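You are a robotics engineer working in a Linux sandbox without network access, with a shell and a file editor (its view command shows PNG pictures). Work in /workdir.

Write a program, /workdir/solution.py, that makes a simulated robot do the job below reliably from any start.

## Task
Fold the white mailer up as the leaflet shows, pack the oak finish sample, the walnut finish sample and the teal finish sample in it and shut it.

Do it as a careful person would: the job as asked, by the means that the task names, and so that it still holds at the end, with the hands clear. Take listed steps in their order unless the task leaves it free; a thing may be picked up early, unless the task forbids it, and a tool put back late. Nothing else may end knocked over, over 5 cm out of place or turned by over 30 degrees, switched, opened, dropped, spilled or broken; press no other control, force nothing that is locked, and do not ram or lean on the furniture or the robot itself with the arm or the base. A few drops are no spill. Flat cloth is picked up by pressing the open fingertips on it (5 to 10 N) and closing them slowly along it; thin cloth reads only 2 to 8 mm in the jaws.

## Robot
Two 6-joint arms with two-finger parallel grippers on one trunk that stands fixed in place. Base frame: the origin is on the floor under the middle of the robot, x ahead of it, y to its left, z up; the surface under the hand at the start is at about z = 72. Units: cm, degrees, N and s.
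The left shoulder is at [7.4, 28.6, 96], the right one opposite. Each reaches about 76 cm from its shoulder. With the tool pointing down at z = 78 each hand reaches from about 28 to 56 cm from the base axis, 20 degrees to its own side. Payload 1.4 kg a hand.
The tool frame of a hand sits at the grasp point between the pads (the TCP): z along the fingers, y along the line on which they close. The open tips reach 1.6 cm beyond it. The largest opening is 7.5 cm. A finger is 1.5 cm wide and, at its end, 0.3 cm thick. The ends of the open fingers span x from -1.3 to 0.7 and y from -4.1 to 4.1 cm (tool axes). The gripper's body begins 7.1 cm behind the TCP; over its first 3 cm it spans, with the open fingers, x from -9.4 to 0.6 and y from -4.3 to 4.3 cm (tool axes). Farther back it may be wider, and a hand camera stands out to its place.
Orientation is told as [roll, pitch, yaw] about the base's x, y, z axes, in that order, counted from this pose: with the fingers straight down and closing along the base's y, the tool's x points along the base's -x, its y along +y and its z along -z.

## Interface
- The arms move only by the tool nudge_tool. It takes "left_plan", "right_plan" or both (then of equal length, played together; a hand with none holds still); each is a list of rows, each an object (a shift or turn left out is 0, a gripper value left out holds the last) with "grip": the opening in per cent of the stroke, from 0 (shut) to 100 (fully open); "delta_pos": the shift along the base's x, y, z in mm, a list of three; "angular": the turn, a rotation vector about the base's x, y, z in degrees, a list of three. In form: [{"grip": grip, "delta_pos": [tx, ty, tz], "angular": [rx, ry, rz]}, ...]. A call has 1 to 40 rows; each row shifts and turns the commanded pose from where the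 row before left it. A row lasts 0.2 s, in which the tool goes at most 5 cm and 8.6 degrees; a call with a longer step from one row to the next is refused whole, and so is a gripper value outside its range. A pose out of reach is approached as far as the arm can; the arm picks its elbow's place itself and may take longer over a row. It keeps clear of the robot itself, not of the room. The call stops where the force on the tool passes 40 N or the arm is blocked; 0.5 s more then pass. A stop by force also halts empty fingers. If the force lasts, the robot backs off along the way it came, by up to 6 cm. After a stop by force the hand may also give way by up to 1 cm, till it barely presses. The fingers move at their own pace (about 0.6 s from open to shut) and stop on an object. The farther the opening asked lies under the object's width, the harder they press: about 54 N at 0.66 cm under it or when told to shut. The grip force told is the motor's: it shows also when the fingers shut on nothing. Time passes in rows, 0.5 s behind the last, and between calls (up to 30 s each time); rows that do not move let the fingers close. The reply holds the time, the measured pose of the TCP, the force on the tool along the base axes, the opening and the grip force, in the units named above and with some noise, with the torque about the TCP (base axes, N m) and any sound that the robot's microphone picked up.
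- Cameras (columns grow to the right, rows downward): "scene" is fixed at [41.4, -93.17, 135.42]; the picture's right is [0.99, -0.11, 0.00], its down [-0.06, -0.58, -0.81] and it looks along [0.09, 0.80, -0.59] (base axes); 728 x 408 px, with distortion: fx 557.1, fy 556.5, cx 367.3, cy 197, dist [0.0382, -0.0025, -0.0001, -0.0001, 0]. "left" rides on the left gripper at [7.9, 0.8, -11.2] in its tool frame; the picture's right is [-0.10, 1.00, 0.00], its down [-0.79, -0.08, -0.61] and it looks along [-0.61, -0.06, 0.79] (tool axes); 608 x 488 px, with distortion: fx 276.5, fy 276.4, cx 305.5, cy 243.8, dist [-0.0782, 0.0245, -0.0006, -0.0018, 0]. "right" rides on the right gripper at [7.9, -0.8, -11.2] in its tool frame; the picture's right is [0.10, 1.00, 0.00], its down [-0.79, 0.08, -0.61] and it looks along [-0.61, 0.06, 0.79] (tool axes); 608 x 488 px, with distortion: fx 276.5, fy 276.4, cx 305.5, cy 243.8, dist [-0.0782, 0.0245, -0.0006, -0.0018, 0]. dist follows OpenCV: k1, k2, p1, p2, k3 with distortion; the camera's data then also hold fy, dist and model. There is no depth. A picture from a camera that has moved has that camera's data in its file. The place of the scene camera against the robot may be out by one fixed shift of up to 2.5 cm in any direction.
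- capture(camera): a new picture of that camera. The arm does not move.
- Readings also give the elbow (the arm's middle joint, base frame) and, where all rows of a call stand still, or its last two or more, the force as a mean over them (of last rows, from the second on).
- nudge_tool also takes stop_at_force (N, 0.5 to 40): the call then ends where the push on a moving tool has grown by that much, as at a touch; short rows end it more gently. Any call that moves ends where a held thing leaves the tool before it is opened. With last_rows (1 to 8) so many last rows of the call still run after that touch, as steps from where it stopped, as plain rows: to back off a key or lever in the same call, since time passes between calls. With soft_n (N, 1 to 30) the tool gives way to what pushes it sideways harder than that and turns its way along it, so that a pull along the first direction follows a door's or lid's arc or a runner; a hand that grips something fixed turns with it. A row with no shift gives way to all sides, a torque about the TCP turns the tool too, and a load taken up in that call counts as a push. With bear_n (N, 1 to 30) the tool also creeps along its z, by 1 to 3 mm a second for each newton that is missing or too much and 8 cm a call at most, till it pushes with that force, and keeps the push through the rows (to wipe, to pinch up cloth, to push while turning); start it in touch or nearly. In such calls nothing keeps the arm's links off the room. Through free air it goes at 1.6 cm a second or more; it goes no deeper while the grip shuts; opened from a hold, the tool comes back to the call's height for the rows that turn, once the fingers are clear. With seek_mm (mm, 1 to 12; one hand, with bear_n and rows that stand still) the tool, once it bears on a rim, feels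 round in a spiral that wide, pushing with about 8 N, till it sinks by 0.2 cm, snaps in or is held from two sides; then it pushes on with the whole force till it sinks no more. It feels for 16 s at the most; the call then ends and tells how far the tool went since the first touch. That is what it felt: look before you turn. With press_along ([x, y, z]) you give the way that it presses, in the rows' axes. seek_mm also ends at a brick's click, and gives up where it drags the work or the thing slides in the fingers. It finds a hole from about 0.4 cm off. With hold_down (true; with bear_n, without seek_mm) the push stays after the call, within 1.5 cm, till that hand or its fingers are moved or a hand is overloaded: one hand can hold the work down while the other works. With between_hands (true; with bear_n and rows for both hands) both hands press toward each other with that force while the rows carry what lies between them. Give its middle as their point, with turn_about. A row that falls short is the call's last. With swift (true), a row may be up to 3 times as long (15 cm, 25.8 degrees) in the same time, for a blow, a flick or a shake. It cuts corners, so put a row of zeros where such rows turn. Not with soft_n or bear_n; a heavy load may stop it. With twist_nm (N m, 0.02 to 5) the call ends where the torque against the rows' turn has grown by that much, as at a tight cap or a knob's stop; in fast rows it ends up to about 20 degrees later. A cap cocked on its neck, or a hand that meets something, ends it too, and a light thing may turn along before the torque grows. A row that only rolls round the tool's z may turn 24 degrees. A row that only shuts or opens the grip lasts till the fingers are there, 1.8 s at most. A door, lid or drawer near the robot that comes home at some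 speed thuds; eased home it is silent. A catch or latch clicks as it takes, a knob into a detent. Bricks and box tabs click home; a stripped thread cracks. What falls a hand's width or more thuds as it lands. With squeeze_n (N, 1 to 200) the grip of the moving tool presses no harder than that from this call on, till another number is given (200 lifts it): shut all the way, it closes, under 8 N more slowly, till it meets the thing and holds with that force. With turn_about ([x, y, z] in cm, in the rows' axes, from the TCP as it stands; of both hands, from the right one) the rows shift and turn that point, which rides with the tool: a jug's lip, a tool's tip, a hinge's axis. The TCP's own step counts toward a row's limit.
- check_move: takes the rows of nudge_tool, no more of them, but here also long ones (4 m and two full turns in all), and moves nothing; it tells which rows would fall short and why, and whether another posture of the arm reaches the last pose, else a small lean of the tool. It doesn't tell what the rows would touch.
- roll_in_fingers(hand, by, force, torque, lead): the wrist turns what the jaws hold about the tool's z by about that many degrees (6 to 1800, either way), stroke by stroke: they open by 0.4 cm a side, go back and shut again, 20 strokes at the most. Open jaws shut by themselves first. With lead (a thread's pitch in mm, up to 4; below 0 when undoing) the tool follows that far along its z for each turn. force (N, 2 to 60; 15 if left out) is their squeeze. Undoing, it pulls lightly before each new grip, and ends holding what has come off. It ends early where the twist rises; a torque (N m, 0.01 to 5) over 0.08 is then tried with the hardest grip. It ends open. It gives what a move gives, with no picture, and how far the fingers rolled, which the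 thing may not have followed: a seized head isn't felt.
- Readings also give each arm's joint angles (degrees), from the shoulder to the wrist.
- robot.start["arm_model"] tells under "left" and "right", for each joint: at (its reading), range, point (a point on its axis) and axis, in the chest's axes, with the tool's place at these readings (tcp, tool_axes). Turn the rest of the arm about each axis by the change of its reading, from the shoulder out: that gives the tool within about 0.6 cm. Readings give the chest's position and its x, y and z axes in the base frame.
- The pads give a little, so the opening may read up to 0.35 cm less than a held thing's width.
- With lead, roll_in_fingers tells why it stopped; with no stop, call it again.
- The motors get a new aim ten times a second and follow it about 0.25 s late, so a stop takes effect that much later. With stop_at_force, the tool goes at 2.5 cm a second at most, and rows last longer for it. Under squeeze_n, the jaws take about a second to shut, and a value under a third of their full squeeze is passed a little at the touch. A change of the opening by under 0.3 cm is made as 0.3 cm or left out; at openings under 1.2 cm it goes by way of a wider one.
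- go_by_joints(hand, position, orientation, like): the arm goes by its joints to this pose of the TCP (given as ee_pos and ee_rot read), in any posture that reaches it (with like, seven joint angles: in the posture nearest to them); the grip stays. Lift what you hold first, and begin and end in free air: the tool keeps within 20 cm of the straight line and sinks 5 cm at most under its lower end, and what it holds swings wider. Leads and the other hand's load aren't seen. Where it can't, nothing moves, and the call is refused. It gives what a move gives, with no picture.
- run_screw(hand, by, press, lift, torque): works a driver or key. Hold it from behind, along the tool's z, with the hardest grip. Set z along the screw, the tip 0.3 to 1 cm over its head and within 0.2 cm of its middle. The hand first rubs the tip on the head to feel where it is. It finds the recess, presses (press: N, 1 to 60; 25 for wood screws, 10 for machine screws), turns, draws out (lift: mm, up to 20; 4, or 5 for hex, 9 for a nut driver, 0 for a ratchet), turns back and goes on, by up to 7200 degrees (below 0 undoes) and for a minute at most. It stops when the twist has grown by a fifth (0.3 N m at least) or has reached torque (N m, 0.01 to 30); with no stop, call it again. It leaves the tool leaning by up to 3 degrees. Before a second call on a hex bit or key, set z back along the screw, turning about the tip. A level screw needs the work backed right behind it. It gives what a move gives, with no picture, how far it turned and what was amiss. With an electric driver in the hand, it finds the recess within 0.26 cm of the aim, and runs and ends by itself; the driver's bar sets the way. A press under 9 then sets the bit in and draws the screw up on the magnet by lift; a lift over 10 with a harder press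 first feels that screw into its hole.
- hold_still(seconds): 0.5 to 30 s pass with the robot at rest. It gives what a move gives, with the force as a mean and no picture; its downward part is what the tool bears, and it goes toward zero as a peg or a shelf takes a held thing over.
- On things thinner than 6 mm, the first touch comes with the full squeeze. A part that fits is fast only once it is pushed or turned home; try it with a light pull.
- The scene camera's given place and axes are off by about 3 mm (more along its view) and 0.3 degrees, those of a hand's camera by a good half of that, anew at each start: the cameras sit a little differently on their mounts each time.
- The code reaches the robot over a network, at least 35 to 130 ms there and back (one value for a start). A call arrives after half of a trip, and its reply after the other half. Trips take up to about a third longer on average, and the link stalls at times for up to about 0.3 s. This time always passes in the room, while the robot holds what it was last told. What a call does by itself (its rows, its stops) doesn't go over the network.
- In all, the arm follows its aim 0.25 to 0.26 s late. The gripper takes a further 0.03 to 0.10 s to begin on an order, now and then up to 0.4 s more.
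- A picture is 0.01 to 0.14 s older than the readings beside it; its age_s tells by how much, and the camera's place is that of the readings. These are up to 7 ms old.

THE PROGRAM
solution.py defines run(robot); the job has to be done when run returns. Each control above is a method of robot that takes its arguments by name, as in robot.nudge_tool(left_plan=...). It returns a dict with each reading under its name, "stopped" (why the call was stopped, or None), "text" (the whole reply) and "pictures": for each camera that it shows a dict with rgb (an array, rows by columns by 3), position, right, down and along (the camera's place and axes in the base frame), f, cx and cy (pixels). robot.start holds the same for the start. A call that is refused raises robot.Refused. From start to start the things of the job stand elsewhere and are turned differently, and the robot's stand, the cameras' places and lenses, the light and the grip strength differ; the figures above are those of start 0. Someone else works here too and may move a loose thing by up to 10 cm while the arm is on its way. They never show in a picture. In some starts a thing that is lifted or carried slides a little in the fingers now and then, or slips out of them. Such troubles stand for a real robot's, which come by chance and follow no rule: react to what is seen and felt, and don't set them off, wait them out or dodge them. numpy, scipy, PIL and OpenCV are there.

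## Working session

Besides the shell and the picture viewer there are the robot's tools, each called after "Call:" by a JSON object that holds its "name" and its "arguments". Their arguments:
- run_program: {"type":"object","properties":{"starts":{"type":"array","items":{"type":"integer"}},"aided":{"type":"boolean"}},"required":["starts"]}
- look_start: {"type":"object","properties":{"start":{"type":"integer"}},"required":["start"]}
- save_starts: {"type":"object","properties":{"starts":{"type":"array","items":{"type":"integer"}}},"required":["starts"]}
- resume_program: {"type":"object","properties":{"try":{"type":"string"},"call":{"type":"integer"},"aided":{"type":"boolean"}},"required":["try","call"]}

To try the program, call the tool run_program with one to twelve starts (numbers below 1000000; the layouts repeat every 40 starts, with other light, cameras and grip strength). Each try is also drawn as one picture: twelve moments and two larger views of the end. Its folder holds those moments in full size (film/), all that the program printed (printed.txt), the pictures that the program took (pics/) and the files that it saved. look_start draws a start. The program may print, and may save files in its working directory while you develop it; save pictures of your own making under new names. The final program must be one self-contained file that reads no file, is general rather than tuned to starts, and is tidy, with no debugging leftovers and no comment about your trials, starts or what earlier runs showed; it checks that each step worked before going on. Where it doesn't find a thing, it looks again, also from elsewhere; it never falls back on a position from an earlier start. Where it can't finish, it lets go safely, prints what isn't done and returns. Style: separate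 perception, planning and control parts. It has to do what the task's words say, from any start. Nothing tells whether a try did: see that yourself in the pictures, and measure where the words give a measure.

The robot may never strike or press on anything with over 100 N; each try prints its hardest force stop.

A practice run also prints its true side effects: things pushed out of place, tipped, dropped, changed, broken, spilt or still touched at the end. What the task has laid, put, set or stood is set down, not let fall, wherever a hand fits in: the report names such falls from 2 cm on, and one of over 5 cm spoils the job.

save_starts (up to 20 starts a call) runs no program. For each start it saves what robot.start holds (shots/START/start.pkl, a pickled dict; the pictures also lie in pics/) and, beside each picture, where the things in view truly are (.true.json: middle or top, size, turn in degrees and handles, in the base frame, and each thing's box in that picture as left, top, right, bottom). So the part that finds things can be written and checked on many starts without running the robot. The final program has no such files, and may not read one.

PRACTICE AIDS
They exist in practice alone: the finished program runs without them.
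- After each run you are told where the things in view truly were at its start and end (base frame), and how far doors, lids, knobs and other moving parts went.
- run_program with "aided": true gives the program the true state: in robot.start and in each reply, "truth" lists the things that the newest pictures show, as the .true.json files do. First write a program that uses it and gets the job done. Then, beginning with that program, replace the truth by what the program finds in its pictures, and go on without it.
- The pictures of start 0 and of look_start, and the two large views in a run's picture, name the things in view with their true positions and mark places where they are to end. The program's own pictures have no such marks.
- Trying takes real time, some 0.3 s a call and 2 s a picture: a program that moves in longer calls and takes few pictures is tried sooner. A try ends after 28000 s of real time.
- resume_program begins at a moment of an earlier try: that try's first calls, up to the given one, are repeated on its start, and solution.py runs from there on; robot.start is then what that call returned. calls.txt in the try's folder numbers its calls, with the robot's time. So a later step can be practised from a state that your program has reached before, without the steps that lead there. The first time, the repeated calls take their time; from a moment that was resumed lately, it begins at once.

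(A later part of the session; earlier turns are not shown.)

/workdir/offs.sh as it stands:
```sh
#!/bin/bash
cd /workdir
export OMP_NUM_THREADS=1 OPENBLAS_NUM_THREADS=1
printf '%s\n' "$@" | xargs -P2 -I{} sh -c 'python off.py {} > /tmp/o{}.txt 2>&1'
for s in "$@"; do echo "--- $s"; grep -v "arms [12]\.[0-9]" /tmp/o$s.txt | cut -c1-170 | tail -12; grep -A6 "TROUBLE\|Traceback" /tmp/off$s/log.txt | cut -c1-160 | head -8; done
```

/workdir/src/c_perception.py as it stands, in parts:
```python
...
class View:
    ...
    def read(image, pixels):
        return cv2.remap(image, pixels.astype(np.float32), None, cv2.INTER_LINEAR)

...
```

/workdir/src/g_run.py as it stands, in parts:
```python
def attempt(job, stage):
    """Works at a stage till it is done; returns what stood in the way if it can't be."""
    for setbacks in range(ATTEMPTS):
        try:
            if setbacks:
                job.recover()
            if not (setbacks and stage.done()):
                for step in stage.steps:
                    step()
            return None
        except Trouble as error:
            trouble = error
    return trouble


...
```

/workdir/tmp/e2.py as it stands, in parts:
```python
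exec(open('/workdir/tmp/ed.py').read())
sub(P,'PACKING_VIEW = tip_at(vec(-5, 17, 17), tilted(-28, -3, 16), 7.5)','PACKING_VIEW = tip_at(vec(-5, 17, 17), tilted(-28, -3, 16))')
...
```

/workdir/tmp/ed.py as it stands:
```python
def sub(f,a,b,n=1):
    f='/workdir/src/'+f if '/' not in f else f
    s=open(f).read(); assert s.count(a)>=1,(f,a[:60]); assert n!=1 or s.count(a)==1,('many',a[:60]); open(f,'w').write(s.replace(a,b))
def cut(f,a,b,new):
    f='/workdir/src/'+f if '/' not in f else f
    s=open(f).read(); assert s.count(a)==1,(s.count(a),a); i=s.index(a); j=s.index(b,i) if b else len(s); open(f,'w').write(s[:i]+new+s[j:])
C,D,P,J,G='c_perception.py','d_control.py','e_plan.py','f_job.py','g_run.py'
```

```bash
cd /workdir && timeout 170 ./offs.sh 7 15
```

```text
--- 7
   fold_ear:1394 lean15 
time 506
!! TROUBLE the walnut sample could not be picked up
== 17 RECOVER call 211
379#212 withdraw:1074 L[-7. 12. 18.9]l10 o7.5
380#213 withdraw:1076 L[-7. 12. 19.]l10 o7.5
381#214 let_go:1370 R[5.8 -32.7 6.6]l35 o7.4
383#215 let_go:1371 R[5.8 -32.7 6.6]l35 o7.5
384#216 let_go:1372 R[4.7 -30.1 12.2]l35 o7.5
--
--- 15
   drag_asid:1705 lean15 
   drag_asid:1706 lean15 
   close_in:1682 lean9 
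   close_in:1682 lean3 
   drag_asid:1705 lean15 
   drag_asid:1706 lean15 
   close_in:1682 lean9 
   close_in:1682 lean3 
   drag_asid:1705 lean15 
   drag_asid:1706 lean15 
   close_in:1682 lean9 
time 500
!! TROUBLE the oak sample could not be picked up
== 17 RECOVER call 207
371#208 withdraw:1074 L[-7. 12. 19.]l10 o7.5
373#209 withdraw:1076 L[-7. 12. 19.]l10 o7.5
374#210 let_go:1370 R[3.6 -34.5 6.7]l35 o7.4
375#211 let_go:1371 R[3.6 -34.5 6.7]l35 o7.5
376#212 let_go:1372 R[4.1 -37.3 12.3]l35 o7.5
--
```

```bash
cd /workdir && cat off.py; grep -A22 "== 17 pack" /tmp/off7/log.txt | head -30 | cut -c1-150;  grep -B12 -A3 "drag_asid" /tmp/off15/log.txt | head -24 | cut -c1-150
```

```text
"""offline check: off.py START [-v] [seed]"""
import sys,pickle,numpy as np,os,glob
sys.path.insert(0,'/workdir/tmp')
import model as M; from geo import truth,start,mframe
from scipy.spatial.transform import Rotation as Rot
PLAT=dict(p=M.box((-20,15),(-36,36),(79,85.3)))
VERB='-v' in sys.argv;CARDS='-c' in sys.argv
class Fake:
    class Refused(Exception): pass
    def __init__(s,n,seed):
        st=start(n);s.start=st;s.T=truth(n);s.t=0;s.seed=seed;s.out=[];s.hist=[]
        s.P={h:M.H(M.rmat(st[h+'_ee_rot']),st[h+'_ee_pos']) for h in M.KIN}; s.q={h:np.delete(st[h+'_joint angles'],2) for h in M.KIN}; s.o={h:7.5 for h in M.KIN}
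    def attach(s,job,g):
        s.job=job;s.g=g;tr=job.tracker;c,a=mframe(s.T);p=np.r_[c,g['wrap'](np.degrees(a)+90)]
        if s.seed: tr.state[3:]+=np.random.default_rng(s.seed).normal(size=36)*np.tile(g['Arm'].SPREAD,2)
        ex=tr.expect
        def expect(*a): ex(*a);tr.state[:3]=p;tr.expect=ex
        tr.expect=expect
        def samples(h,plane,span):
            return {k:(job.samples[k] if k in job.samples else np.r_[s.T[k+' finish sample']['centre'][:2],s.T[k+' finish sample']['yaw']])-np.r_[plane[:2,3],0] for k in g['SAMPLES']}
        def at(h,t):
            return sys._getframe(1).f_locals['name']
        job.eyes.covered=lambda s:True;job.eyes.samples=samples;job.eyes.sample_at=at
        aim=g['Arm'].aim;s.miss=s.lean=0
        def aim0(arm,goal,force,point,joints,error):
            c,j=aim(arm,goal,force*0,point,joints,error);T=arm.true_tool(j+arm.sag(j),error)
            s.miss=max(s.miss,np.linalg.norm(g['apply'](T@g['inverse'](goal),point)-point));s.lean=max(s.lean,np.linalg.norm(g['turn_vector'](T[:3,:3]@goal[:3,:3].T)));return c,j
        g['Arm'].aim=aim0
    def reply(s):
        r=dict(t=round(s.t,1),stopped=None,text='',pictures={})
        for h in M.KIN:
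            r.update({h+'_ee_pos':s.P[h][:3,3].copy(),h+'_ee_rot':Rot.from_matrix(s.P[h][:3,:3]@M.R0).as_euler('xyz',degrees=True),h+'_opening':s.o[h],h+'_joint angles':np.insert(s.q[h],2,0)})
        w=s.g['caller']() or ''
        if w.startswith(('pick','pack')): r['right_opening']=max(5.2,s.o['right'])
        if w.startswith('hold_side'): r['left_opening']=r['right_opening']=.9
        if w.startswith('press_hom'): r['text']='click click'
        if w.startswith('lift_edge'): s.job.tracker.angles['base']=12
        return r
    def hold_still(s,seconds): s.t+=seconds;return s.reply()
    def nudge_tool(s,left_plan=None,right_plan=None,**kw):
        pl={h:p for h,p in (('left',left_plan),('right',right_plan)) if p}; n=len(next(iter(pl.values()))); s.t+=0.2*n+0.6;g=s.g;tr=s.job.tracker
        cl=(99,'','');pc=(99,'');err=0;low=(99,'');lim={h:99 for h in pl};cards={};S_={'left':1,'right':-1}
        PP=g['panel_poses'](tr.angles);ob={k:M.ap(g['on_table'](tr.place)@PP[k],[[x,y,z] for x,y in P.outline for z in(0,.3)]) for k,P in g['PANELS'].items()}
        ob.update({k:M.ap(g['on_table'](v),M.box((-4,4),(-2.6,2.6),(0,3))) for k,v in s.job.samples.items() if k not in s.job.packed})
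        for i in range(n):
            for h,p in pl.items():
                r=p[i];T=s.P[h];T[:3,3]+=np.array(r.get('delta_pos',[0,0,0]))/10;T[:3,:3]=Rot.from_rotvec(r.get('angular',[0,0,0]),degrees=True).as_matrix()@T[:3,:3]
                if 'grip' in r: s.o[h]=r['grip']*0.075
                s.q[h],e=M.KIN[h].ik(T,s.q[h]);err=max(err,e);lim[h]=min(lim[h],np.abs(s.q[h][:,None]-M.KIN[h].lim).min())
            if i%2==0 or i==n-1:
                S={h:M.arm_shapes(h,s.q[h],s.o[h]) for h in M.KIN}
                cl=min(cl,M.clearance(S['left'],S['right'],skip=()))
                for h in pl:
                    pc=min(pc,M.clearance({k:v for k,v in S[h].items() if k not in('upper','elbow')},PLAT,skip=())[:2])
                    pc=min(pc,(min(v[:,0].min() for k,v in S[h].items() if k in('cam','rod','motor','m5','rail'))-11,'x11'))
                    arm=tr.arms[S_[h]];Tt=arm.true_tool(s.q[h]+arm.sag(s.q[h]),tr.error(S_[h]));hs={k:M.ap(Tt,v) for k,v in M.hand_shapes(s.o[h]).items()}
                    low=min(low,min((v[:,2].min()-72,k) for k,v in hs.items() if k not in('f1','f2')))
                    if CARDS:
                        for k,v in ob.items():
                            d=M.clearance(hs,{k:v},skip=())
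                            if d[0]<.6: key=h[0]+'.'+(k if ' ' not in k else ''.join(w[0] for w in k.split()))+('' if d[1] in('f1','f2') else ':'+d[1]);cards[key]=min(cards.get(key,9),d[0])
        bad=err>0.1 or s.miss>.3 or cl[0]<2.5 or pc[0]<2 or low[0]<0.5
        if bad or VERB or cards or s.lean>2: print('!!' if bad else '  ',g['caller'](),*(['ik%.1f'%err]*bool(err>.1)+['miss%.1f'%s.miss]*bool(s.miss>.3)+['lean%.0f'%s.lean]*bool(s.lean>2)+['arms %.1f %s %s'%cl]*(cl[0]<4)+['plat %.1f %s'%pc]*bool(pc[0]<3)+['low %.1f %s'%low]*bool(low[0]<1)),*['%s%s'%(k,'' if d<.05 else '~%.1f'%d) for k,d in cards.items()],*[f'{h[0]}{np.round(s.q[h]).astype(int)}' for h in pl if bad or VERB],np.round(tr.place) if bad else '')
        s.miss=s.lean=0
        return s.reply()
if __name__=='__main__':
    a=[int(x) for x in sys.argv[1:] if x[0]!='-'];os.makedirs('/tmp/off%d'%a[0],exist_ok=True);os.chdir('/tmp/off%d'%a[0]);open('log.txt','w')
    src=''.join(open(f).read() for f in sorted(glob.glob('/workdir/src/[a-z]_*.py')))+open('/workdir/dev.py').read()+'FAKE=True\n'
    f=Fake(a[0],a[1] if len(a)>1 else 0);g={};exec(compile(src,'/workdir/solution.py','exec'),g);g['run'](f);print('time',round(f.t))
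== 17 pack('walnut',) call 186
343#187 pack:1643 L[-7. 12. 19.]l10 o7.5
347#188 close_in:1682 R[4.9 -30.4 11.4]l25 o7.5
348#189 pick:1727 R[5.8 -32.7 4.5]l35 o7.4
350#190 pick:1728 R[5.8 -32.7 2.]l35 o7.4
351#191 lift_samp:1739 R[5.8 -32.7 2.]l35
353#192 lift_samp:1741 R[5.8 -32.7 5.5]l35
354#193 pick:1732 R[5.8 -32.7 8.]l35 o7.4
355#194 close_in:1682 R[4.9 -30.4 10.]l25 o7.5
356#195 pick:1727 R[5.8 -32.7 3.1]l35 o7.4
358#196 pick:1728 R[5.8 -32.7 0.6]l35 o7.4
359#197 lift_samp:1739 R[5.8 -32.7 0.6]l35
361#198 lift_samp:1741 R[5.8 -32.7 4.1]l35
362#199 pick:1732 R[5.8 -32.7 6.6]l35 o7.4
363#200 close_in:1682 R[4.9 -30.4 11.4]l25 o7.5
364#201 pick:1727 R[5.8 -32.7 4.5]l35 o7.4
366#202 pick:1728 R[5.8 -32.7 2.]l35 o7.4
367#203 lift_samp:1739 R[5.8 -32.7 2.]l35
369#204 lift_samp:1741 R[5.8 -32.7 5.5]l35
370#205 pick:1732 R[5.8 -32.7 8.]l35 o7.4
371#206 close_in:1682 R[4.9 -30.4 10.]l25 o7.5
372#207 pick:1727 R[5.8 -32.7 3.1]l35 o7.4
374#208 pick:1728 R[5.8 -32.7 0.6]l35 o7.4
424#245 let_go:1372 R[13.1 -35.8 12.3]l34 o7.5
426#246 withdraw:1074 R[-5. -35.8 17.]l34 o7.5
430#247 withdraw:1076 R[-7. -12. 19.]l10 o7.5
431#248 in_mailer:1666 L[-5. 17. 17.]l16
== 20 keep_in_place call 248
== 21 pack('teal',) call 248
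432#249 pack:1643 L[-7. 12. 19.]l10 o7.5
436#250 close_in:1682 R[17.5 -29.6 11.4]l26 o7.5
439#251 draw_near:1717 R[26.3 -30.6 4.9]l32 o5.0
442#252 draw_near:1718 R[18.1 -32.1 2.2]l32 o5.0
444#253 draw_near:1719 R[18.4 -32. 9.4]l32 o5.0
447#254 close_in:1682 R[14.9 -35.2 11.4]l25 o7.5
448#255 drag_asid:1704 R[14.5 -32.7 4.9]l35
451#256 drag_asid:1705 R[20.4 -31.7 3.4]l37
453#257 drag_asid:1706 R[20.4 -31.7 7.4]l37
454#258 close_in:1682 R[17.4 -34.7 11.4]l25 o7.5
457#259 draw_near:1717 R[25.3 -30.8 4.9]l32 o5.0
461#260 draw_near:1718 R[17.1 -32.3 2.2]l32 o5.0
462#261 draw_near:1719 R[17.4 -32.2 9.4]l32 o5.0
465#262 close_in:1682 R[13.9 -35.3 11.4]l25 o7.5
466#263 drag_asid:1704 R[13.5 -32.9 4.9]l35
470#264 drag_asid:1705 R[20.4 -31.7 3.4]l37
472#265 drag_asid:1706 R[20.4 -31.7 7.4]l37
473#266 close_in:1682 R[17.4 -34.7 11.4]l25 o7.5
```

```bash
cd /workdir && sed -i "s/w.startswith(('pick','pack'))/w.startswith(('lift_samp','pack'))/; s/for k in g\['SAMPLES'\]}/for k in g['SAMPLES'] if k not in job.packed}/" off.py && timeout 170 ./offs.sh 7 15; cp -r src src_bak_l; python build.py final; python -m pyflakes solution.py 2>&1 | head; for n in $(grep -o "def [a-z_]*" solution.py | cut -c5- | sort -u); do c=$(grep -c "\b$n\b" solution.py); [ $c -lt 2 ] && echo unused $n; done; sed -n 1,40p solution.py
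```

```text
--- 7
   fold_ear:1394 lean15 
The mailer is folded, packed and shut.
time 526
--- 15
   fold_ear:1394 lean15 
   close_in:1682 lean6 
   close_in:1682 lean3 
The mailer is folded, packed and shut.
time 516
python3.13: No module named pyflakes
unused run
"""Fold the white mailer, pack the three finish samples in it and shut it.

Parts: geometry, models (mailer, arm), perception, control, plan.
Units: cm, degrees, N. The mailer's frame lies on the table under the middle of its
base, with x toward the lid, y to the left and z up.
"""
from collections import Counter, namedtuple
from contextlib import suppress
from functools import partial

import cv2
import numpy as np
from scipy.spatial.transform import Rotation

X, Y, Z = np.eye(3)
WORLD = np.eye(4)
TABLE = 72.0
LEFT, RIGHT = 1, -1
NAME = {LEFT: "left", RIGHT: "right"}


class Trouble(Exception):
    """A step did not work out."""


# ---------------------------------------------------------------- geometry

def vec(*values):
    return np.array(values, float)


def unit(v):
    return np.asarray(v, float) / np.linalg.norm(v)


def cos_sin(angle):
    return np.cos(np.radians(angle)), np.sin(np.radians(angle))


def rot(axis, angle):
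```

```bash
cd /workdir && grep -n Counter src/*.py; cat > tmp/e3.py <<'E'
exec(open('/workdir/tmp/ed.py').read())
sub(G,'''            trouble = error
''','''            trouble = error
            print(f"Setback in trying to {stage.text}: {trouble}.")
''')
E
python tmp/e3.py; python build.py final; tail -32 solution.py
```

```text
src/a_geometry.py:7:from collections import Counter, namedtuple
        yield Stage("fold the right wing and the tuck flap",
                    [self.keep_in_place, self.hold_for_shutting, partial(self.fold_wing, RIGHT), self.fold_tuck],
                    lambda: least("right wing") >= 82 and least("tuck") >= 52)
        yield Stage("shut the lid", [self.shut_lid], self.is_shut)


def attempt(job, stage):
    """Works at a stage till it is done; returns what stood in the way if it can't be."""
    for setbacks in range(ATTEMPTS):
        try:
            if setbacks:
                job.recover()
            if not (setbacks and stage.done()):
                for step in stage.steps:
                    step()
            return None
        except Trouble as error:
            trouble = error
            print(f"Setback in trying to {stage.text}: {trouble}.")
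    return trouble


def run(robot):
    job = Job(robot)
    stages = job.stages()
    for stage in stages:
        trouble = attempt(job, stage)
        if trouble:
            job.withdraw()
            print(f"Stopped, as {trouble}. Not done: {', '.join(left.text for left in (stage, *stages))}.")
            return
    print("The mailer is folded, packed and shut.")
```

Call:
{"name": "run_program", "arguments": {"starts": [80,81,82,83,84,85,86,87,88,89]}}

```text
start 80: the program ran to its end; ended at 687 s after 374 calls; force stops 0; side effects: none; picture: runs/095_start80/film.png
truly, at the start (base frame, cm): white mailer middle [43.8, 0.4, 72.1], turned -23.0 degrees; oak finish sample middle [54.1, -32.9, 74.2], turned 66.0 degrees; white mailer inside top [43.9, 0.7, 72.3], turned -23.0 degrees; walnut finish sample middle [45.9, -29.3, 74.2], turned 66.0 degrees; teal finish sample middle [37.6, -25.7, 74.2], turned 66.0 degrees; white mailer left front ear middle [29.3, -2.9, 72.1], turned to -0.0 degrees (shut 90.0, open 0.0); white mailer left outer wall middle [31.7, 5.6, 72.1], turned to -0.0 degrees (shut 90.0, open 0.0); white mailer left wall top middle [28.5, 7.0, 72.1], turned to -0.0 degrees (shut 90.0, open 0.0); white mailer left inner wall middle [25.2, 8.4, 72.1], turned to -0.0 degrees (shut 90.0, open 0.0); white mailer front wall middle [40.2, -7.8, 72.1], turned to 0.0 degrees (shut 90.0, open 0.0); white mailer left back ear middle [36.2, 13.2, 72.1], turned to 0.0 degrees (shut 90.0, open 0.0); sample board middle [45.9, -29.3, 72.7], turned 66.0 degrees; white mailer back wall middle [47.3, 8.5, 72.1], turned to -0.0 degrees (shut 90.0, open 0.0); white mailer left lid wing middle [40.6, 21.0, 72.1], turned to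 0.0 degrees (shut 90.0, open 0.0); white mailer right front ear middle [51.3, -12.4, 72.1], turned to -0.0 degrees (shut 90.0, open 0.0); white mailer right outer wall middle [55.8, -4.8, 72.1], turned to -0.0 degrees (shut 90.0, open 0.0)
truly, at the end (base frame, cm): white mailer middle [40.8, 6.2, 72.1], turned -87.0 degrees; oak finish sample middle [40.8, 5.1, 73.1], turned 2.0 degrees; white mailer inside top [41.2, 6.3, 72.3], turned -87.0 degrees; walnut finish sample middle [41.0, 5.1, 74.7], turned 3.0 degrees; teal finish sample middle [41.0, 5.1, 76.3], turned 3.0 degrees; white mailer left wall top middle [40.3, 15.7, 78.7], turned to 86.7 degrees (shut 90.0, open 0.0); white mailer right wall top middle [41.2, -3.3, 78.7], turned to 81.8 degrees (shut 90.0, open 0.0); white mailer left lid wing middle [40.5, 14.8, 76.0], turned to 92.7 degrees (shut 90.0, open 0.0); white mailer left outer wall middle [40.3, 16.1, 75.4], turned to 89.6 degrees (shut 90.0, open 0.0); white mailer left inner wall middle [40.4, 15.4, 75.5], turned to 92.6 degrees (shut 90.0, open 0.0); white mailer right lid wing middle [41.3, -2.3, 76.0], turned to 94.3 degrees (shut 90.0, open 0.0); white mailer right inner wall middle [41.2, -2.9, 75.6], turned to 97.5 degrees (shut 90.0, open 0.0); white mailer right outer wall middle [41.2, -3.6, 75.4], turned to 89.6 degrees (shut 90.0, open 0.0); white mailer lid middle [40.8, 6.2, 78.4], turned to 91.2 degrees (shut 90.0, open 0.0); white mailer right back ear middle [44.3, -3.1, 75.2], turned to 89.5 degrees (shut 90.0, open 0.0); white mailer front wall middle [35.1, 6.0, 75.4], turned to 89.2 degrees (shut 90.0, open 0.0)
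truly, parts that move: white mailer left front ear turns from 90 (shut) to 0 (open) degrees: -0 at the start, -12.4 to 152.2 on the way, 89.5 at the end; white mailer left outer wall turns from 90 (shut) to 0 (open) degrees: -0 at the start, -0.2 to 90.4 on the way, 89.6 at the end; white mailer left wall top turns from 90 (shut) to 0 (open) degrees: -0 at the start, -0 to 98.2 on the way, 86.7 at the end; white mailer left inner wall turns from 90 (shut) to 0 (open) degrees: -0 at the start, -0 to 109.3 on the way, 92.6 at the end; white mailer front wall turns from 90 (shut) to 0 (open) degrees: 0 at the start, 0 to 140.9 on the way, 89.2 at the end; white mailer left back ear turns from 90 (shut) to 0 (open) degrees: 0 at the start, -50.2 to 150.7 on the way, 89.5 at the end; white mailer back wall turns from 90 (shut) to 0 (open) degrees: -0 at the start, -0 to 153.7 on the way, 91.2 at the end; white mailer left lid wing turns from 90 (shut) to 0 (open) degrees: 0 at the start, 0 to 158.1 on the way, 92.7 at the end
Setback in trying to fold the front and the back wall: the mailer was not found.
The mailer is folded, packed and shut.

start 81: the program ran to its end; ended at 908 s after 514 calls; force stops 0; side effects: none; picture: runs/095_start81/film.png
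truly, at the start (base frame, cm): white mailer middle [46.6, 10.1, 72.1], turned -83.0 degrees; oak finish sample middle [41.8, -26.6, 74.2], turned -85.0 degrees; white mailer inside top [47.0, 10.1, 72.3], turned -83.0 degrees; walnut finish sample middle [50.8, -25.8, 74.2], turned -85.0 degrees; teal finish sample middle [59.8, -25.0, 74.2], turned -85.0 degrees; white shop rag middle [20.0, -67.0, 90.3], its own corners [[12.8, -74.1, 90.1], [13.4, -74.2, 90.3], [13.5, -73.9, 90.4], [13.1, -73.4, 90.6]], 27% lying open; lipping strip middle [45.0, -70.0, 90.9], turned 90.0 degrees; white mailer front wall middle [37.8, 8.9, 72.1], turned to 0.0 degrees (shut 90.0, open 0.0); white mailer right front ear middle [39.4, -3.0, 72.1], turned to -0.0 degrees (shut 90.0, open 0.0); white mailer left front ear middle [36.4, 20.9, 72.1], turned to -0.0 degrees (shut 90.0, open 0.0); white mailer right outer wall middle [48.2, -2.9, 72.1], turned to -0.0 degrees (shut 90.0, open 0.0); white mailer right wall top middle [48.7, -6.5, 72.1], turned to 0.0 degrees (shut 90.0, open 0.0); white mailer left outer wall middle [44.9, 23.0, 72.1], turned to -0.0 degrees (shut 90.0, open 0.0); white mailer right inner wall middle [49.1, -10.0, 72.1], turned to 0.0 degrees (shut 90.0, open 0.0); white mailer left wall top middle [44.5, 26.6, 72.1], turned to 0.0 degrees (shut 90.0, open 0.0); white mailer back wall middle [55.4, 11.2, 72.1], turned to -0.0 degrees (shut 90.0, open 0.0)
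truly, at the end (base frame, cm): white mailer middle [42.0, 6.3, 72.1], turned -87.0 degrees; oak finish sample middle [42.3, 5.1, 73.1], turned -177.0 degrees; white mailer inside top [42.4, 6.4, 72.3], turned -87.0 degrees; walnut finish sample middle [42.1, 5.6, 74.7], turned -177.0 degrees; teal finish sample middle [42.1, 5.6, 76.3], turned -177.0 degrees; white mailer left wall top middle [41.5, 15.8, 78.7], turned to 82.5 degrees (shut 90.0, open 0.0); white mailer right wall top middle [42.5, -3.2, 78.7], turned to 84.4 degrees (shut 90.0, open 0.0); white mailer left lid wing middle [41.7, 14.9, 76.0], turned to 93.2 degrees (shut 90.0, open 0.0); white mailer left inner wall middle [41.5, 15.5, 75.5], turned to 96.8 degrees (shut 90.0, open 0.0); white mailer left outer wall middle [41.5, 16.2, 75.4], turned to 89.6 degrees (shut 90.0, open 0.0); white mailer right lid wing middle [42.6, -2.1, 76.0], turned to 95.2 degrees (shut 90.0, open 0.0); white mailer right outer wall middle [42.5, -3.5, 75.4], turned to 89.6 degrees (shut 90.0, open 0.0); white mailer right inner wall middle [42.5, -2.8, 75.5], turned to 95.0 degrees (shut 90.0, open 0.0); white mailer lid middle [42.0, 6.3, 78.4], turned to 91.3 degrees (shut 90.0, open 0.0); white mailer right back ear middle [45.6, -3.0, 75.2], turned to 89.5 degrees (shut 90.0, open 0.0); white mailer front wall middle [36.3, 6.0, 75.4], turned to 89.2 degrees (shut 90.0, open 0.0)
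truly, parts that move: white mailer front wall turns from 90 (shut) to 0 (open) degrees: 0 at the start, -0.3 to 140.8 on the way, 89.2 at the end; white mailer right front ear turns from 90 (shut) to 0 (open) degrees: -0 at the start, -12.1 to 148.9 on the way, 89.5 at the end; white mailer left front ear turns from 90 (shut) to 0 (open) degrees: -0 at the start, -12.1 to 149.6 on the way, 89.5 at the end; white mailer right outer wall turns from 90 (shut) to 0 (open) degrees: -0 at the start, -0.2 to 90.4 on the way, 89.6 at the end; white mailer right wall top turns from 90 (shut) to 0 (open) degrees: 0 at the start, 0 to 98.5 on the way, 84.4 at the end; white mailer left outer wall turns from 90 (shut) to 0 (open) degrees: -0 at the start, -6.4 to 90.4 on the way, 89.6 at the end; white mailer right inner wall turns from 90 (shut) to 0 (open) degrees: 0 at the start, 0 to 111.1 on the way, 95 at the end; white mailer left wall top turns from 90 (shut) to 0 (open) degrees: 0 at the start, -0.3 to 98.4 on the way, 82.5 at the end
Setback in trying to fold the front and the back wall: the blank's edge does not come up.
Setback in trying to fold the front and the back wall: the front wall stands at 73 degrees.
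Setback in trying to pack the walnut sample: the walnut sample slipped out of the fingers.
The mailer is folded, packed and shut.

start 82: the program ran to its end; ended at 687 s after 381 calls; force stops 0; side effects: none; picture: runs/095_start82/film.png
truly, at the start (base frame, cm): white mailer middle [28.4, 10.1, 72.1], turned -57.0 degrees; oak finish sample middle [27.1, -22.4, 74.2], turned -124.0 degrees; white mailer inside top [28.8, 10.3, 72.3], turned -57.0 degrees; walnut finish sample middle [34.5, -27.4, 74.2], turned -124.0 degrees; teal finish sample middle [42.0, -32.4, 74.2], turned -124.0 degrees; sample board middle [34.5, -27.4, 72.7], turned -124.0 degrees; white mailer front wall middle [21.0, 5.3, 72.1], turned to 0.0 degrees (shut 90.0, open 0.0); white mailer right front ear middle [27.5, -4.8, 72.1], turned to -0.0 degrees (shut 90.0, open 0.0); white mailer right outer wall middle [35.5, -1.0, 72.1], turned to -0.0 degrees (shut 90.0, open 0.0); white mailer right wall top middle [37.4, -4.0, 72.1], turned to 0.0 degrees (shut 90.0, open 0.0); white mailer back wall middle [35.9, 14.9, 72.1], turned to -0.0 degrees (shut 90.0, open 0.0); white mailer right back ear middle [42.3, 4.7, 72.1], turned to 0.0 degrees (shut 90.0, open 0.0); white mailer right inner wall middle [39.3, -6.9, 72.1], turned to 0.0 degrees (shut 90.0, open 0.0); white mailer left front ear middle [14.6, 15.5, 72.1], turned to -0.0 degrees (shut 90.0, open 0.0); white mailer left outer wall middle [21.4, 21.1, 72.1], turned to -0.0 degrees (shut 90.0, open 0.0); white mailer left back ear middle [29.3, 24.9, 72.1], turned to 0.0 degrees (shut 90.0, open 0.0)
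truly, at the end (base frame, cm): white mailer middle [41.7, 7.0, 72.1], turned -91.0 degrees; oak finish sample middle [41.7, 6.0, 73.1], turned 179.0 degrees; white mailer inside top [42.1, 6.9, 72.3], turned -91.0 degrees; walnut finish sample middle [41.8, 6.0, 74.7], turned 179.0 degrees; teal finish sample middle [41.4, 6.3, 76.3], turned 179.0 degrees; white mailer left wall top middle [41.9, 16.5, 78.7], turned to 83.3 degrees (shut 90.0, open 0.0); white mailer right wall top middle [41.5, -2.6, 78.7], turned to 80.5 degrees (shut 90.0, open 0.0); white mailer left lid wing middle [42.0, 15.5, 76.0], turned to 94.2 degrees (shut 90.0, open 0.0); white mailer left outer wall middle [41.9, 16.8, 75.4], turned to 89.6 degrees (shut 90.0, open 0.0); white mailer left inner wall middle [41.9, 16.1, 75.5], turned to 96.0 degrees (shut 90.0, open 0.0); white mailer right lid wing middle [41.6, -1.6, 76.0], turned to 93.5 degrees (shut 90.0, open 0.0); white mailer right inner wall middle [41.5, -2.2, 75.6], turned to 98.7 degrees (shut 90.0, open 0.0); white mailer right outer wall middle [41.5, -2.9, 75.4], turned to 89.6 degrees (shut 90.0, open 0.0); white mailer lid middle [41.7, 7.0, 78.4], turned to 91.3 degrees (shut 90.0, open 0.0); white mailer right back ear middle [44.6, -2.6, 75.2], turned to 89.5 degrees (shut 90.0, open 0.0); white mailer front wall middle [36.0, 7.1, 75.4], turned to 89.2 degrees (shut 90.0, open 0.0)
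truly, parts that move: white mailer front wall turns from 90 (shut) to 0 (open) degrees: 0 at the start, 0 to 126.4 on the way, 89.2 at the end; white mailer right front ear turns from 90 (shut) to 0 (open) degrees: -0 at the start, -0 to 151.6 on the way, 89.5 at the end; white mailer right outer wall turns from 90 (shut) to 0 (open) degrees: -0 at the start, -0.2 to 90.4 on the way, 89.6 at the end; white mailer right wall top turns from 90 (shut) to 0 (open) degrees: 0 at the start, 0 to 98.1 on the way, 80.5 at the end; white mailer back wall turns from 90 (shut) to 0 (open) degrees: -0 at the start, -0 to 151.1 on the way, 91.1 at the end; white mailer right back ear turns from 90 (shut) to 0 (open) degrees: 0 at the start, -39.7 to 155.8 on the way, 89.5 at the end; white mailer right inner wall turns from 90 (shut) to 0 (open) degrees: 0 at the start, 0 to 107.1 on the way, 98.7 at the end; white mailer left front ear turns from 90 (shut) to 0 (open) degrees: -0 at the start, -0 to 150.3 on the way, 89.5 at the end
The mailer is folded, packed and shut.

start 83: the program ran to its end; ended at 440 s after 198 calls; force stops 0; side effects: none; picture: runs/095_start83/film.png
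truly, at the start (base frame, cm): white mailer middle [46.6, 13.2, 72.1], turned -79.0 degrees; oak finish sample middle [43.0, -28.7, 74.2], turned -65.0 degrees; white mailer inside top [47.0, 13.3, 72.3], turned -79.0 degrees; walnut finish sample middle [51.2, -24.9, 74.2], turned -65.0 degrees; teal finish sample middle [59.4, -21.2, 74.2], turned -65.0 degrees; white mailer front wall middle [37.9, 11.5, 72.1], turned to 0.0 degrees (shut 90.0, open 0.0); white mailer left front ear middle [35.7, 23.3, 72.1], turned to -0.0 degrees (shut 90.0, open 0.0); white mailer right front ear middle [40.4, -0.3, 72.1], turned to -0.0 degrees (shut 90.0, open 0.0); white mailer left outer wall middle [44.1, 26.1, 72.1], turned to -0.0 degrees (shut 90.0, open 0.0); white mailer right outer wall middle [49.2, 0.4, 72.1], turned to -0.0 degrees (shut 90.0, open 0.0); white mailer left wall top middle [43.4, 29.6, 72.1], turned to 0.0 degrees (shut 90.0, open 0.0); white mailer right wall top middle [49.9, -3.2, 72.1], turned to 0.0 degrees (shut 90.0, open 0.0); white mailer back wall middle [55.4, 14.9, 72.1], turned to -0.0 degrees (shut 90.0, open 0.0); white mailer left inner wall middle [42.7, 33.0, 72.1], turned to 0.0 degrees (shut 90.0, open 0.0); white mailer right inner wall middle [50.5, -6.6, 72.1], turned to 0.0 degrees (shut 90.0, open 0.0); white mailer left back ear middle [52.9, 26.7, 72.1], turned to 0.0 degrees (shut 90.0, open 0.0)
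truly, at the end (base frame, cm): white mailer middle [42.6, 24.6, 72.1], turned -6.0 degrees; oak finish sample middle [43.0, -28.7, 74.2], turned -65.0 degrees; white mailer inside top [42.6, 25.0, 72.3], turned -6.0 degrees; walnut finish sample middle [51.2, -24.9, 74.2], turned -65.0 degrees; teal finish sample middle [59.4, -21.2, 74.2], turned -65.0 degrees; white mailer front wall middle [41.6, 15.8, 72.2], turned to 0.0 degrees (shut 90.0, open 0.0); white mailer left front ear middle [29.7, 17.2, 72.2], turned to 0.0 degrees (shut 90.0, open 0.0); white mailer right front ear middle [53.6, 14.6, 72.2], turned to 0.1 degrees (shut 90.0, open 0.0); white mailer left lid wing middle [32.8, 37.1, 82.7], turned to 0.1 degrees (shut 90.0, open 0.0); white mailer left outer wall middle [29.6, 26.0, 72.2], turned to 0.1 degrees (shut 90.0, open 0.0); white mailer left wall top middle [26.0, 26.4, 72.2], turned to -0.0 degrees (shut 90.0, open 0.0); white mailer left back ear middle [31.4, 33.0, 74.9], turned to 0.0 degrees (shut 90.0, open 0.0); white mailer left inner wall middle [22.5, 26.8, 72.2], turned to -0.0 degrees (shut 90.0, open 0.0); white mailer lid middle [43.8, 35.9, 82.7], turned to 0.3 degrees (shut 90.0, open 0.0); white mailer back wall middle [43.4, 31.8, 75.0], turned to 61.4 degrees (shut 90.0, open 0.0); white mailer tuck flap middle [44.2, 39.9, 90.1], turned to -0.2 degrees (shut 90.0, open 0.0)
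truly, parts that move: white mailer front wall turns from 90 (shut) to 0 (open) degrees: 0 at the start, 0 to 9.7 on the way, 0 at the end; white mailer left front ear turns from 90 (shut) to 0 (open) degrees: -0 at the start, -0 to -0 on the way, 0 at the end; white mailer right front ear turns from 90 (shut) to 0 (open) degrees: -0 at the start, -0 to 0.1 on the way, 0.1 at the end; white mailer left outer wall turns from 90 (shut) to 0 (open) degrees: -0 at the start, -0 to 0.2 on the way, 0.1 at the end; white mailer right outer wall turns from 90 (shut) to 0 (open) degrees: -0 at the start, -0.2 to 0.3 on the way, 0.1 at the end; white mailer left wall top turns from 90 (shut) to 0 (open) degrees: 0 at the start, 0 to 0 on the way, -0 at the end; white mailer right wall top turns from 90 (shut) to 0 (open) degrees: 0 at the start, 0 to 0 on the way, -0 at the end; white mailer back wall turns from 90 (shut) to 0 (open) degrees: -0 at the start, -0 to 128.6 on the way, 61.4 at the end
Setback in trying to fold the front and the back wall: the front wall stands at -1 degrees.
Setback in trying to fold the front and the back wall: the front wall stands at -1 degrees.
Setback in trying to fold the front and the back wall: the front wall stands at -0 degrees.
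Setback in trying to fold the front and the back wall: the front wall stands at -0 degrees.
Setback in trying to fold the front and the back wall: the front wall stands at -1 degrees.
Stopped, as the front wall stands at -1 degrees. Not done: fold the front and the back wall, lock the right wall, lock the left wall, fold the left wing, pack the oak sample, pack the walnut sample, pack the teal sample, fold the right wing and the tuck flap, shut the lid.

start 84: the program ran to its end; ended at 646 s after 354 calls; force stops 0; side effects: none; picture: runs/095_start84/film.png
truly, at the start (base frame, cm): white mailer middle [37.1, 21.6, 72.1], turned -81.0 degrees; oak finish sample middle [31.5, -13.1, 74.2], turned -104.0 degrees; white mailer inside top [37.5, 21.7, 72.3], turned -81.0 degrees; walnut finish sample middle [40.2, -15.3, 74.2], turned -104.0 degrees; teal finish sample middle [49.0, -17.5, 74.2], turned -104.0 degrees; white mailer front wall middle [28.3, 20.3, 72.1], turned to 0.0 degrees (shut 90.0, open 0.0); white mailer back wall middle [45.9, 23.0, 72.1], turned to -0.0 degrees (shut 90.0, open 0.0); white mailer left outer wall middle [35.1, 34.6, 72.1], turned to -0.0 degrees (shut 90.0, open 0.0); white mailer left front ear middle [26.6, 32.1, 72.1], turned to -0.0 degrees (shut 90.0, open 0.0); white mailer left back ear middle [43.9, 34.9, 72.1], turned to 0.0 degrees (shut 90.0, open 0.0); white mailer right outer wall middle [39.2, 8.7, 72.1], turned to -0.0 degrees (shut 90.0, open 0.0); white mailer left wall top middle [34.5, 38.1, 72.1], turned to 0.0 degrees (shut 90.0, open 0.0); white mailer right front ear middle [30.3, 8.4, 72.1], turned to -0.0 degrees (shut 90.0, open 0.0); sample board middle [40.2, -15.3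, 72.7], turned -104.0 degrees; white mailer right back ear middle [47.6, 11.2, 72.1], turned to 0.0 degrees (shut 90.0, open 0.0); white mailer right wall top middle [39.7, 5.2, 72.1], turned to 0.0 degrees (shut 90.0, open 0.0)
truly, at the end (base frame, cm): white mailer middle [43.2, 18.3, 72.2], turned -90.0 degrees; oak finish sample middle [31.5, -13.1, 74.2], turned -104.0 degrees; white mailer inside top [43.6, 18.3, 72.3], turned -90.0 degrees; walnut finish sample middle [40.2, -15.3, 74.2], turned -104.0 degrees; teal finish sample middle [49.0, -17.5, 74.2], turned -104.0 degrees; white mailer right lid wing middle [49.5, 7.2, 84.1], turned to -0.6 degrees (shut 90.0, open 0.0); white mailer left lid wing middle [49.4, 29.4, 84.1], turned to 0.0 degrees (shut 90.0, open 0.0); white mailer right front ear middle [39.7, 8.8, 75.5], turned to 90.9 degrees (shut 90.0, open 0.0); white mailer left front ear middle [37.1, 30.3, 75.2], turned to -0.9 degrees (shut 90.0, open 0.0); white mailer tuck flap middle [49.9, 18.3, 92.5], turned to -0.5 degrees (shut 90.0, open 0.0); white mailer right back ear middle [46.5, 8.8, 75.4], turned to 89.2 degrees (shut 90.0, open 0.0); white mailer lid middle [49.5, 18.3, 84.1], turned to -0.1 degrees (shut 90.0, open 0.0); white mailer front wall middle [37.2, 18.3, 75.4], turned to 83.9 degrees (shut 90.0, open 0.0); white mailer right outer wall middle [43.2, 5.2, 72.2], turned to -0.0 degrees (shut 90.0, open 0.0); white mailer right wall top middle [43.2, 1.6, 72.2], turned to 0.8 degrees (shut 90.0, open 0.0); white mailer left outer wall middle [43.2, 31.4, 72.2], turned to 0.2 degrees (shut 90.0, open 0.0)
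truly, parts that move: white mailer front wall turns from 90 (shut) to 0 (open) degrees: 0 at the start, -0.1 to 140.4 on the way, 83.9 at the end; white mailer back wall turns from 90 (shut) to 0 (open) degrees: -0 at the start, -0 to 152.4 on the way, 87.1 at the end; white mailer left outer wall turns from 90 (shut) to 0 (open) degrees: -0 at the start, -0.2 to 0.4 on the way, 0.2 at the end; white mailer left front ear turns from 90 (shut) to 0 (open) degrees: -0 at the start, -11.2 to -0 on the way, -0.9 at the end; white mailer left back ear turns from 90 (shut) to 0 (open) degrees: 0 at the start, -45.3 to 0 on the way, -22.5 at the end; white mailer right outer wall turns from 90 (shut) to 0 (open) degrees: -0 at the start, -1.2 to 0.3 on the way, -0 at the end; white mailer left wall top turns from 90 (shut) to 0 (open) degrees: 0 at the start, 0 to 0 on the way, 0 at the end; white mailer right front ear turns from 90 (shut) to 0 (open) degrees: -0 at the start, -11.2 to 152.7 on the way, 90.9 at the end
Setback in trying to fold the front and the back wall: the front wall stands at 73 degrees.
Setback in trying to lock the right wall: the right back ear does not stay folded.
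Setback in trying to lock the right wall: stopped in row 12 (right hand): the arm was blocked; the commanded pose is now the measured one.
Setback in trying to lock the right wall: stopped in row 11 (right hand): the arm was blocked; the commanded pose is now the measured one.
Setback in trying to lock the right wall: stopped in row 11 (right hand): the arm was blocked; the commanded pose is now the measured one.
Setback in trying to lock the right wall: stopped in row 11 (right hand): the arm was blocked; the commanded pose is now the measured one.
Stopped, as stopped in row 11 (right hand): the arm was blocked; the commanded pose is now the measured one. Not done: lock the right wall, lock the left wall, fold the left wing, pack the oak sample, pack the walnut sample, pack the teal sample, fold the right wing and the tuck flap, shut the lid.

start 85: the program ran to its end; ended at 641 s after 363 calls; force stops 0; side effects: none; picture: runs/095_start85/film.png
truly, at the start (base frame, cm): white mailer middle [37.1, 11.4, 72.1], turned -61.0 degrees; oak finish sample middle [30.3, -22.5, 74.2], turned -78.0 degrees; white mailer inside top [37.4, 11.6, 72.3], turned -61.0 degrees; walnut finish sample middle [39.1, -20.7, 74.2], turned -78.0 degrees; teal finish sample middle [48.0, -18.9, 74.2], turned -78.0 degrees; white mailer front wall middle [29.3, 7.0, 72.1], turned to 0.0 degrees (shut 90.0, open 0.0); white mailer left front ear middle [23.6, 17.6, 72.1], turned to -0.0 degrees (shut 90.0, open 0.0); white mailer left outer wall middle [30.7, 22.8, 72.1], turned to -0.0 degrees (shut 90.0, open 0.0); white mailer back wall middle [44.8, 15.8, 72.1], turned to -0.0 degrees (shut 90.0, open 0.0); white mailer right front ear middle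 [35.3, -3.4, 72.1], turned to -0.0 degrees (shut 90.0, open 0.0); white mailer left wall top middle [28.9, 25.9, 72.1], turned to 0.0 degrees (shut 90.0, open 0.0); white mailer right outer wall middle [43.5, 0.0, 72.1], turned to -0.0 degrees (shut 90.0, open 0.0); white mailer left back ear middle [38.8, 26.1, 72.1], turned to 0.0 degrees (shut 90.0, open 0.0); white mailer left inner wall middle [27.2, 29.0, 72.1], turned to 0.0 degrees (shut 90.0, open 0.0); white mailer right wall top middle [45.3, -3.2, 72.1], turned to 0.0 degrees (shut 90.0, open 0.0); white mailer right back ear middle [50.6, 5.2, 72.1], turned to 0.0 degrees (shut 90.0, open 0.0)
truly, at the end (base frame, cm): white mailer middle [42.2, 7.2, 72.1], turned -89.0 degrees; oak finish sample middle [42.1, 6.1, 73.1], turned -179.0 degrees; white mailer inside top [42.6, 7.2, 72.3], turned -89.0 degrees; walnut finish sample middle [42.5, 6.2, 74.7], turned -178.0 degrees; teal finish sample middle [42.4, 6.2, 76.3], turned -179.0 degrees; white mailer left wall top middle [42.0, 16.7, 78.7], turned to 81.5 degrees (shut 90.0, open 0.0); white mailer right wall top middle [42.3, -2.4, 78.7], turned to 80.7 degrees (shut 90.0, open 0.0); white mailer left lid wing middle [42.1, 15.8, 76.0], turned to 90.5 degrees (shut 90.0, open 0.0); white mailer left inner wall middle [42.0, 16.3, 75.6], turned to 97.8 degrees (shut 90.0, open 0.0); white mailer left outer wall middle [42.0, 17.0, 75.4], turned to 89.6 degrees (shut 90.0, open 0.0); white mailer right lid wing middle [42.4, -1.2, 76.0], turned to 97.5 degrees (shut 90.0, open 0.0); white mailer right inner wall middle [42.3, -2.0, 75.6], turned to 98.6 degrees (shut 90.0, open 0.0); white mailer right outer wall middle [42.4, -2.7, 75.4], turned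 to 89.6 degrees (shut 90.0, open 0.0); white mailer lid middle [42.2, 7.2, 78.4], turned to 91.4 degrees (shut 90.0, open 0.0); white mailer front wall middle [36.5, 7.1, 75.4], turned to 89.3 degrees (shut 90.0, open 0.0); white mailer right back ear middle [45.4, -2.3, 75.2], turned to 89.5 degrees (shut 90.0, open 0.0)
truly, parts that move: white mailer front wall turns from 90 (shut) to 0 (open) degrees: 0 at the start, 0 to 128 on the way, 89.3 at the end; white mailer left front ear turns from 90 (shut) to 0 (open) degrees: -0 at the start, -0 to 151.4 on the way, 89.5 at the end; white mailer left outer wall turns from 90 (shut) to 0 (open) degrees: -0 at the start, -0.2 to 90.4 on the way, 89.6 at the end; white mailer back wall turns from 90 (shut) to 0 (open) degrees: -0 at the start, -0 to 153.8 on the way, 91 at the end; white mailer right front ear turns from 90 (shut) to 0 (open) degrees: -0 at the start, -0 to 150.3 on the way, 89.5 at the end; white mailer left wall top turns from 90 (shut) to 0 (open) degrees: 0 at the start, 0 to 98.1 on the way, 81.5 at the end; white mailer right outer wall turns from 90 (shut) to 0 (open) degrees: -0 at the start, -0.2 to 90.4 on the way, 89.6 at the end; white mailer left back ear turns from 90 (shut) to 0 (open) degrees: 0 at the start, -49.3 to 149.6 on the way, 89.5 at the end
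The mailer is folded, packed and shut.

start 86: the program ran to its end; ended at 625 s after 346 calls; force stops 0; side effects: none; picture: runs/095_start86/film.png
truly, at the start (base frame, cm): white mailer middle [37.0, 25.1, 72.1], turned -101.0 degrees; oak finish sample middle [49.0, -12.1, 74.2], turned 111.0 degrees; white mailer inside top [37.4, 25.0, 72.3], turned -101.0 degrees; walnut finish sample middle [40.5, -15.3, 74.2], turned 111.0 degrees; teal finish sample middle [32.1, -18.5, 74.2], turned 111.0 degrees; lipping strip middle [35.0, -60.0, 90.9], turned 90.0 degrees; white mailer front wall middle [28.3, 26.8, 72.1], turned to 0.0 degrees (shut 90.0, open 0.0); white mailer right front ear middle [26.1, 15.0, 72.1], turned to -0.0 degrees (shut 90.0, open 0.0); white mailer right outer wall middle [34.5, 12.2, 72.1], turned to -0.0 degrees (shut 90.0, open 0.0); white mailer back wall middle [45.8, 23.4, 72.1], turned to -0.0 degrees (shut 90.0, open 0.0); white shop rag middle [10.0, -57.0, 90.3], its own corners [[2.8, -64.1, 90.1], [3.4, -64.2, 90.3], [3.5, -63.9, 90.4], [3.1, -63.4, 90.6]], 27% lying open; white mailer right wall top middle [33.9, 8.7, 72.1], turned to 0.0 degrees (shut 90.0, open 0.0); white mailer left front ear middle [30.7, 38.6, 72.1], turned to -0.0 degrees (shut 90.0, open 0.0); white mailer right back ear middle [43.4, 11.6, 72.1], turned to 0.0 degrees (shut 90.0, open 0.0); white mailer left outer wall middle [39.5, 38.0, 72.1], turned to -0.0 degrees (shut 90.0, open 0.0); white mailer right inner wall middle [33.2, 5.3, 72.1], turned to 0.0 degrees (shut 90.0, open 0.0)
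truly, at the end (base frame, cm): white mailer middle [41.0, 7.7, 72.1], turned -88.0 degrees; oak finish sample middle [41.0, 6.5, 73.1], turned 2.0 degrees; white mailer inside top [41.3, 7.7, 72.3], turned -88.0 degrees; walnut finish sample middle [41.1, 6.8, 74.7], turned 2.0 degrees; teal finish sample middle [41.0, 6.7, 76.3], turned 2.0 degrees; white mailer left wall top middle [40.6, 17.2, 78.7], turned to 80.8 degrees (shut 90.0, open 0.0); white mailer right wall top middle [41.3, -1.8, 78.7], turned to 83.3 degrees (shut 90.0, open 0.0); white mailer left lid wing middle [40.8, 16.4, 76.0], turned to 89.8 degrees (shut 90.0, open 0.0); white mailer left inner wall middle [40.6, 16.8, 75.6], turned to 98.5 degrees (shut 90.0, open 0.0); white mailer left outer wall middle [40.6, 17.5, 75.4], turned to 89.6 degrees (shut 90.0, open 0.0); white mailer right lid wing middle [41.4, -0.8, 76.0], turned to 93.7 degrees (shut 90.0, open 0.0); white mailer right inner wall middle [41.3, -1.4, 75.5], turned to 96.1 degrees (shut 90.0, open 0.0); white mailer right outer wall middle [41.3, -2.2, 75.4], turned to 89.6 degrees (shut 90.0, open 0.0); white mailer lid middle [41.0, 7.7, 78.4], turned to 91.2 degrees (shut 90.0, open 0.0); white mailer right back ear middle [44.4, -1.7, 75.2], turned to 89.5 degrees (shut 90.0, open 0.0); white mailer front wall middle [35.3, 7.5, 75.4], turned to 89.2 degrees (shut 90.0, open 0.0)
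truly, parts that move: white mailer front wall turns from 90 (shut) to 0 (open) degrees: 0 at the start, 0 to 129.8 on the way, 89.2 at the end; white mailer right front ear turns from 90 (shut) to 0 (open) degrees: -0 at the start, -0 to 150.5 on the way, 89.5 at the end; white mailer right outer wall turns from 90 (shut) to 0 (open) degrees: -0 at the start, -0.2 to 90.4 on the way, 89.6 at the end; white mailer back wall turns from 90 (shut) to 0 (open) degrees: -0 at the start, -0 to 157.5 on the way, 91.2 at the end; white mailer right wall top turns from 90 (shut) to 0 (open) degrees: 0 at the start, 0 to 98.2 on the way, 83.3 at the end; white mailer left front ear turns from 90 (shut) to 0 (open) degrees: -0 at the start, -0 to 150.7 on the way, 89.5 at the end; white mailer right back ear turns from 90 (shut) to 0 (open) degrees: 0 at the start, -62.6 to 152.7 on the way, 89.5 at the end; white mailer left outer wall turns from 90 (shut) to 0 (open) degrees: -0 at the start, -0.2 to 90.4 on the way, 89.6 at the end
The mailer is folded, packed and shut.

start 87: the program ran to its end; ended at 712 s after 378 calls; force stops 0; side effects: none; picture: runs/095_start87/film.png
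truly, at the start (base frame, cm): white mailer middle [41.3, 7.2, 72.1], turned -119.0 degrees; oak finish sample middle [55.7, -22.5, 74.2], turned 111.0 degrees; white mailer inside top [41.6, 7.0, 72.3], turned -119.0 degrees; walnut finish sample middle [47.3, -25.7, 74.2], turned 111.0 degrees; teal finish sample middle [38.9, -28.9, 74.2], turned 111.0 degrees; white mailer front wall middle [33.5, 11.4, 72.1], turned to 0.0 degrees (shut 90.0, open 0.0); white mailer right front ear middle [27.8, 0.9, 72.1], turned to -0.0 degrees (shut 90.0, open 0.0); sample board middle [47.3, -25.7, 72.7], turned 111.0 degrees; white mailer right outer wall middle [34.9, -4.3, 72.1], turned to -0.0 degrees (shut 90.0, open 0.0); white mailer right inner wall middle [31.5, -10.5, 72.1], turned to 0.0 degrees (shut 90.0, open 0.0); white mailer right wall top middle [33.2, -7.5, 72.1], turned to 0.0 degrees (shut 90.0, open 0.0); white mailer right back ear middle [43.1, -7.6, 72.1], turned to 0.0 degrees (shut 90.0, open 0.0); white mailer left front ear middle [39.4, 21.9, 72.1], turned to -0.0 degrees (shut 90.0, open 0.0); white mailer back wall middle [49.1, 2.8, 72.1], turned to -0.0 degrees (shut 90.0, open 0.0); white mailer right lid wing middle [51.4, -11.1, 72.1], turned to 0.0 degrees (shut 90.0, open 0.0); white mailer left outer wall middle [47.6, 18.6, 72.1], turned to -0.0 degrees (shut 90.0, open 0.0)
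truly, at the end (base frame, cm): white mailer middle [41.9, 7.1, 72.1], turned -89.0 degrees; oak finish sample middle [42.1, 6.1, 76.3], turned 0.0 degrees; white mailer inside top [42.3, 7.1, 72.3], turned -89.0 degrees; walnut finish sample middle [42.0, 6.3, 73.1], turned -179.0 degrees; teal finish sample middle [42.0, 6.3, 74.7], turned -179.0 degrees; white mailer left wall top middle [41.8, 16.6, 78.7], turned to 82.1 degrees (shut 90.0, open 0.0); white mailer right wall top middle [42.0, -2.4, 78.7], turned to 89.3 degrees (shut 90.0, open 0.0); white mailer left lid wing middle [41.9, 15.6, 76.0], turned to 93.7 degrees (shut 90.0, open 0.0); white mailer left inner wall middle [41.8, 16.2, 75.5], turned to 97.2 degrees (shut 90.0, open 0.0); white mailer left outer wall middle [41.8, 17.0, 75.4], turned to 89.6 degrees (shut 90.0, open 0.0); white mailer right lid wing middle [42.1, -1.4, 76.0], turned to 95.4 degrees (shut 90.0, open 0.0); white mailer right outer wall middle [42.0, -2.8, 75.4], turned to 89.6 degrees (shut 90.0, open 0.0); white mailer right inner wall middle [42.0, -2.0, 75.5], turned to 90.0 degrees (shut 90.0, open 0.0); white mailer lid middle [41.9, 7.1, 78.4], turned to 91.3 degrees (shut 90.0, open 0.0); white mailer right back ear middle [45.1, -2.4, 75.2], turned to 89.5 degrees (shut 90.0, open 0.0); white mailer front wall middle [36.2, 7.0, 75.4], turned to 89.2 degrees (shut 90.0, open 0.0)
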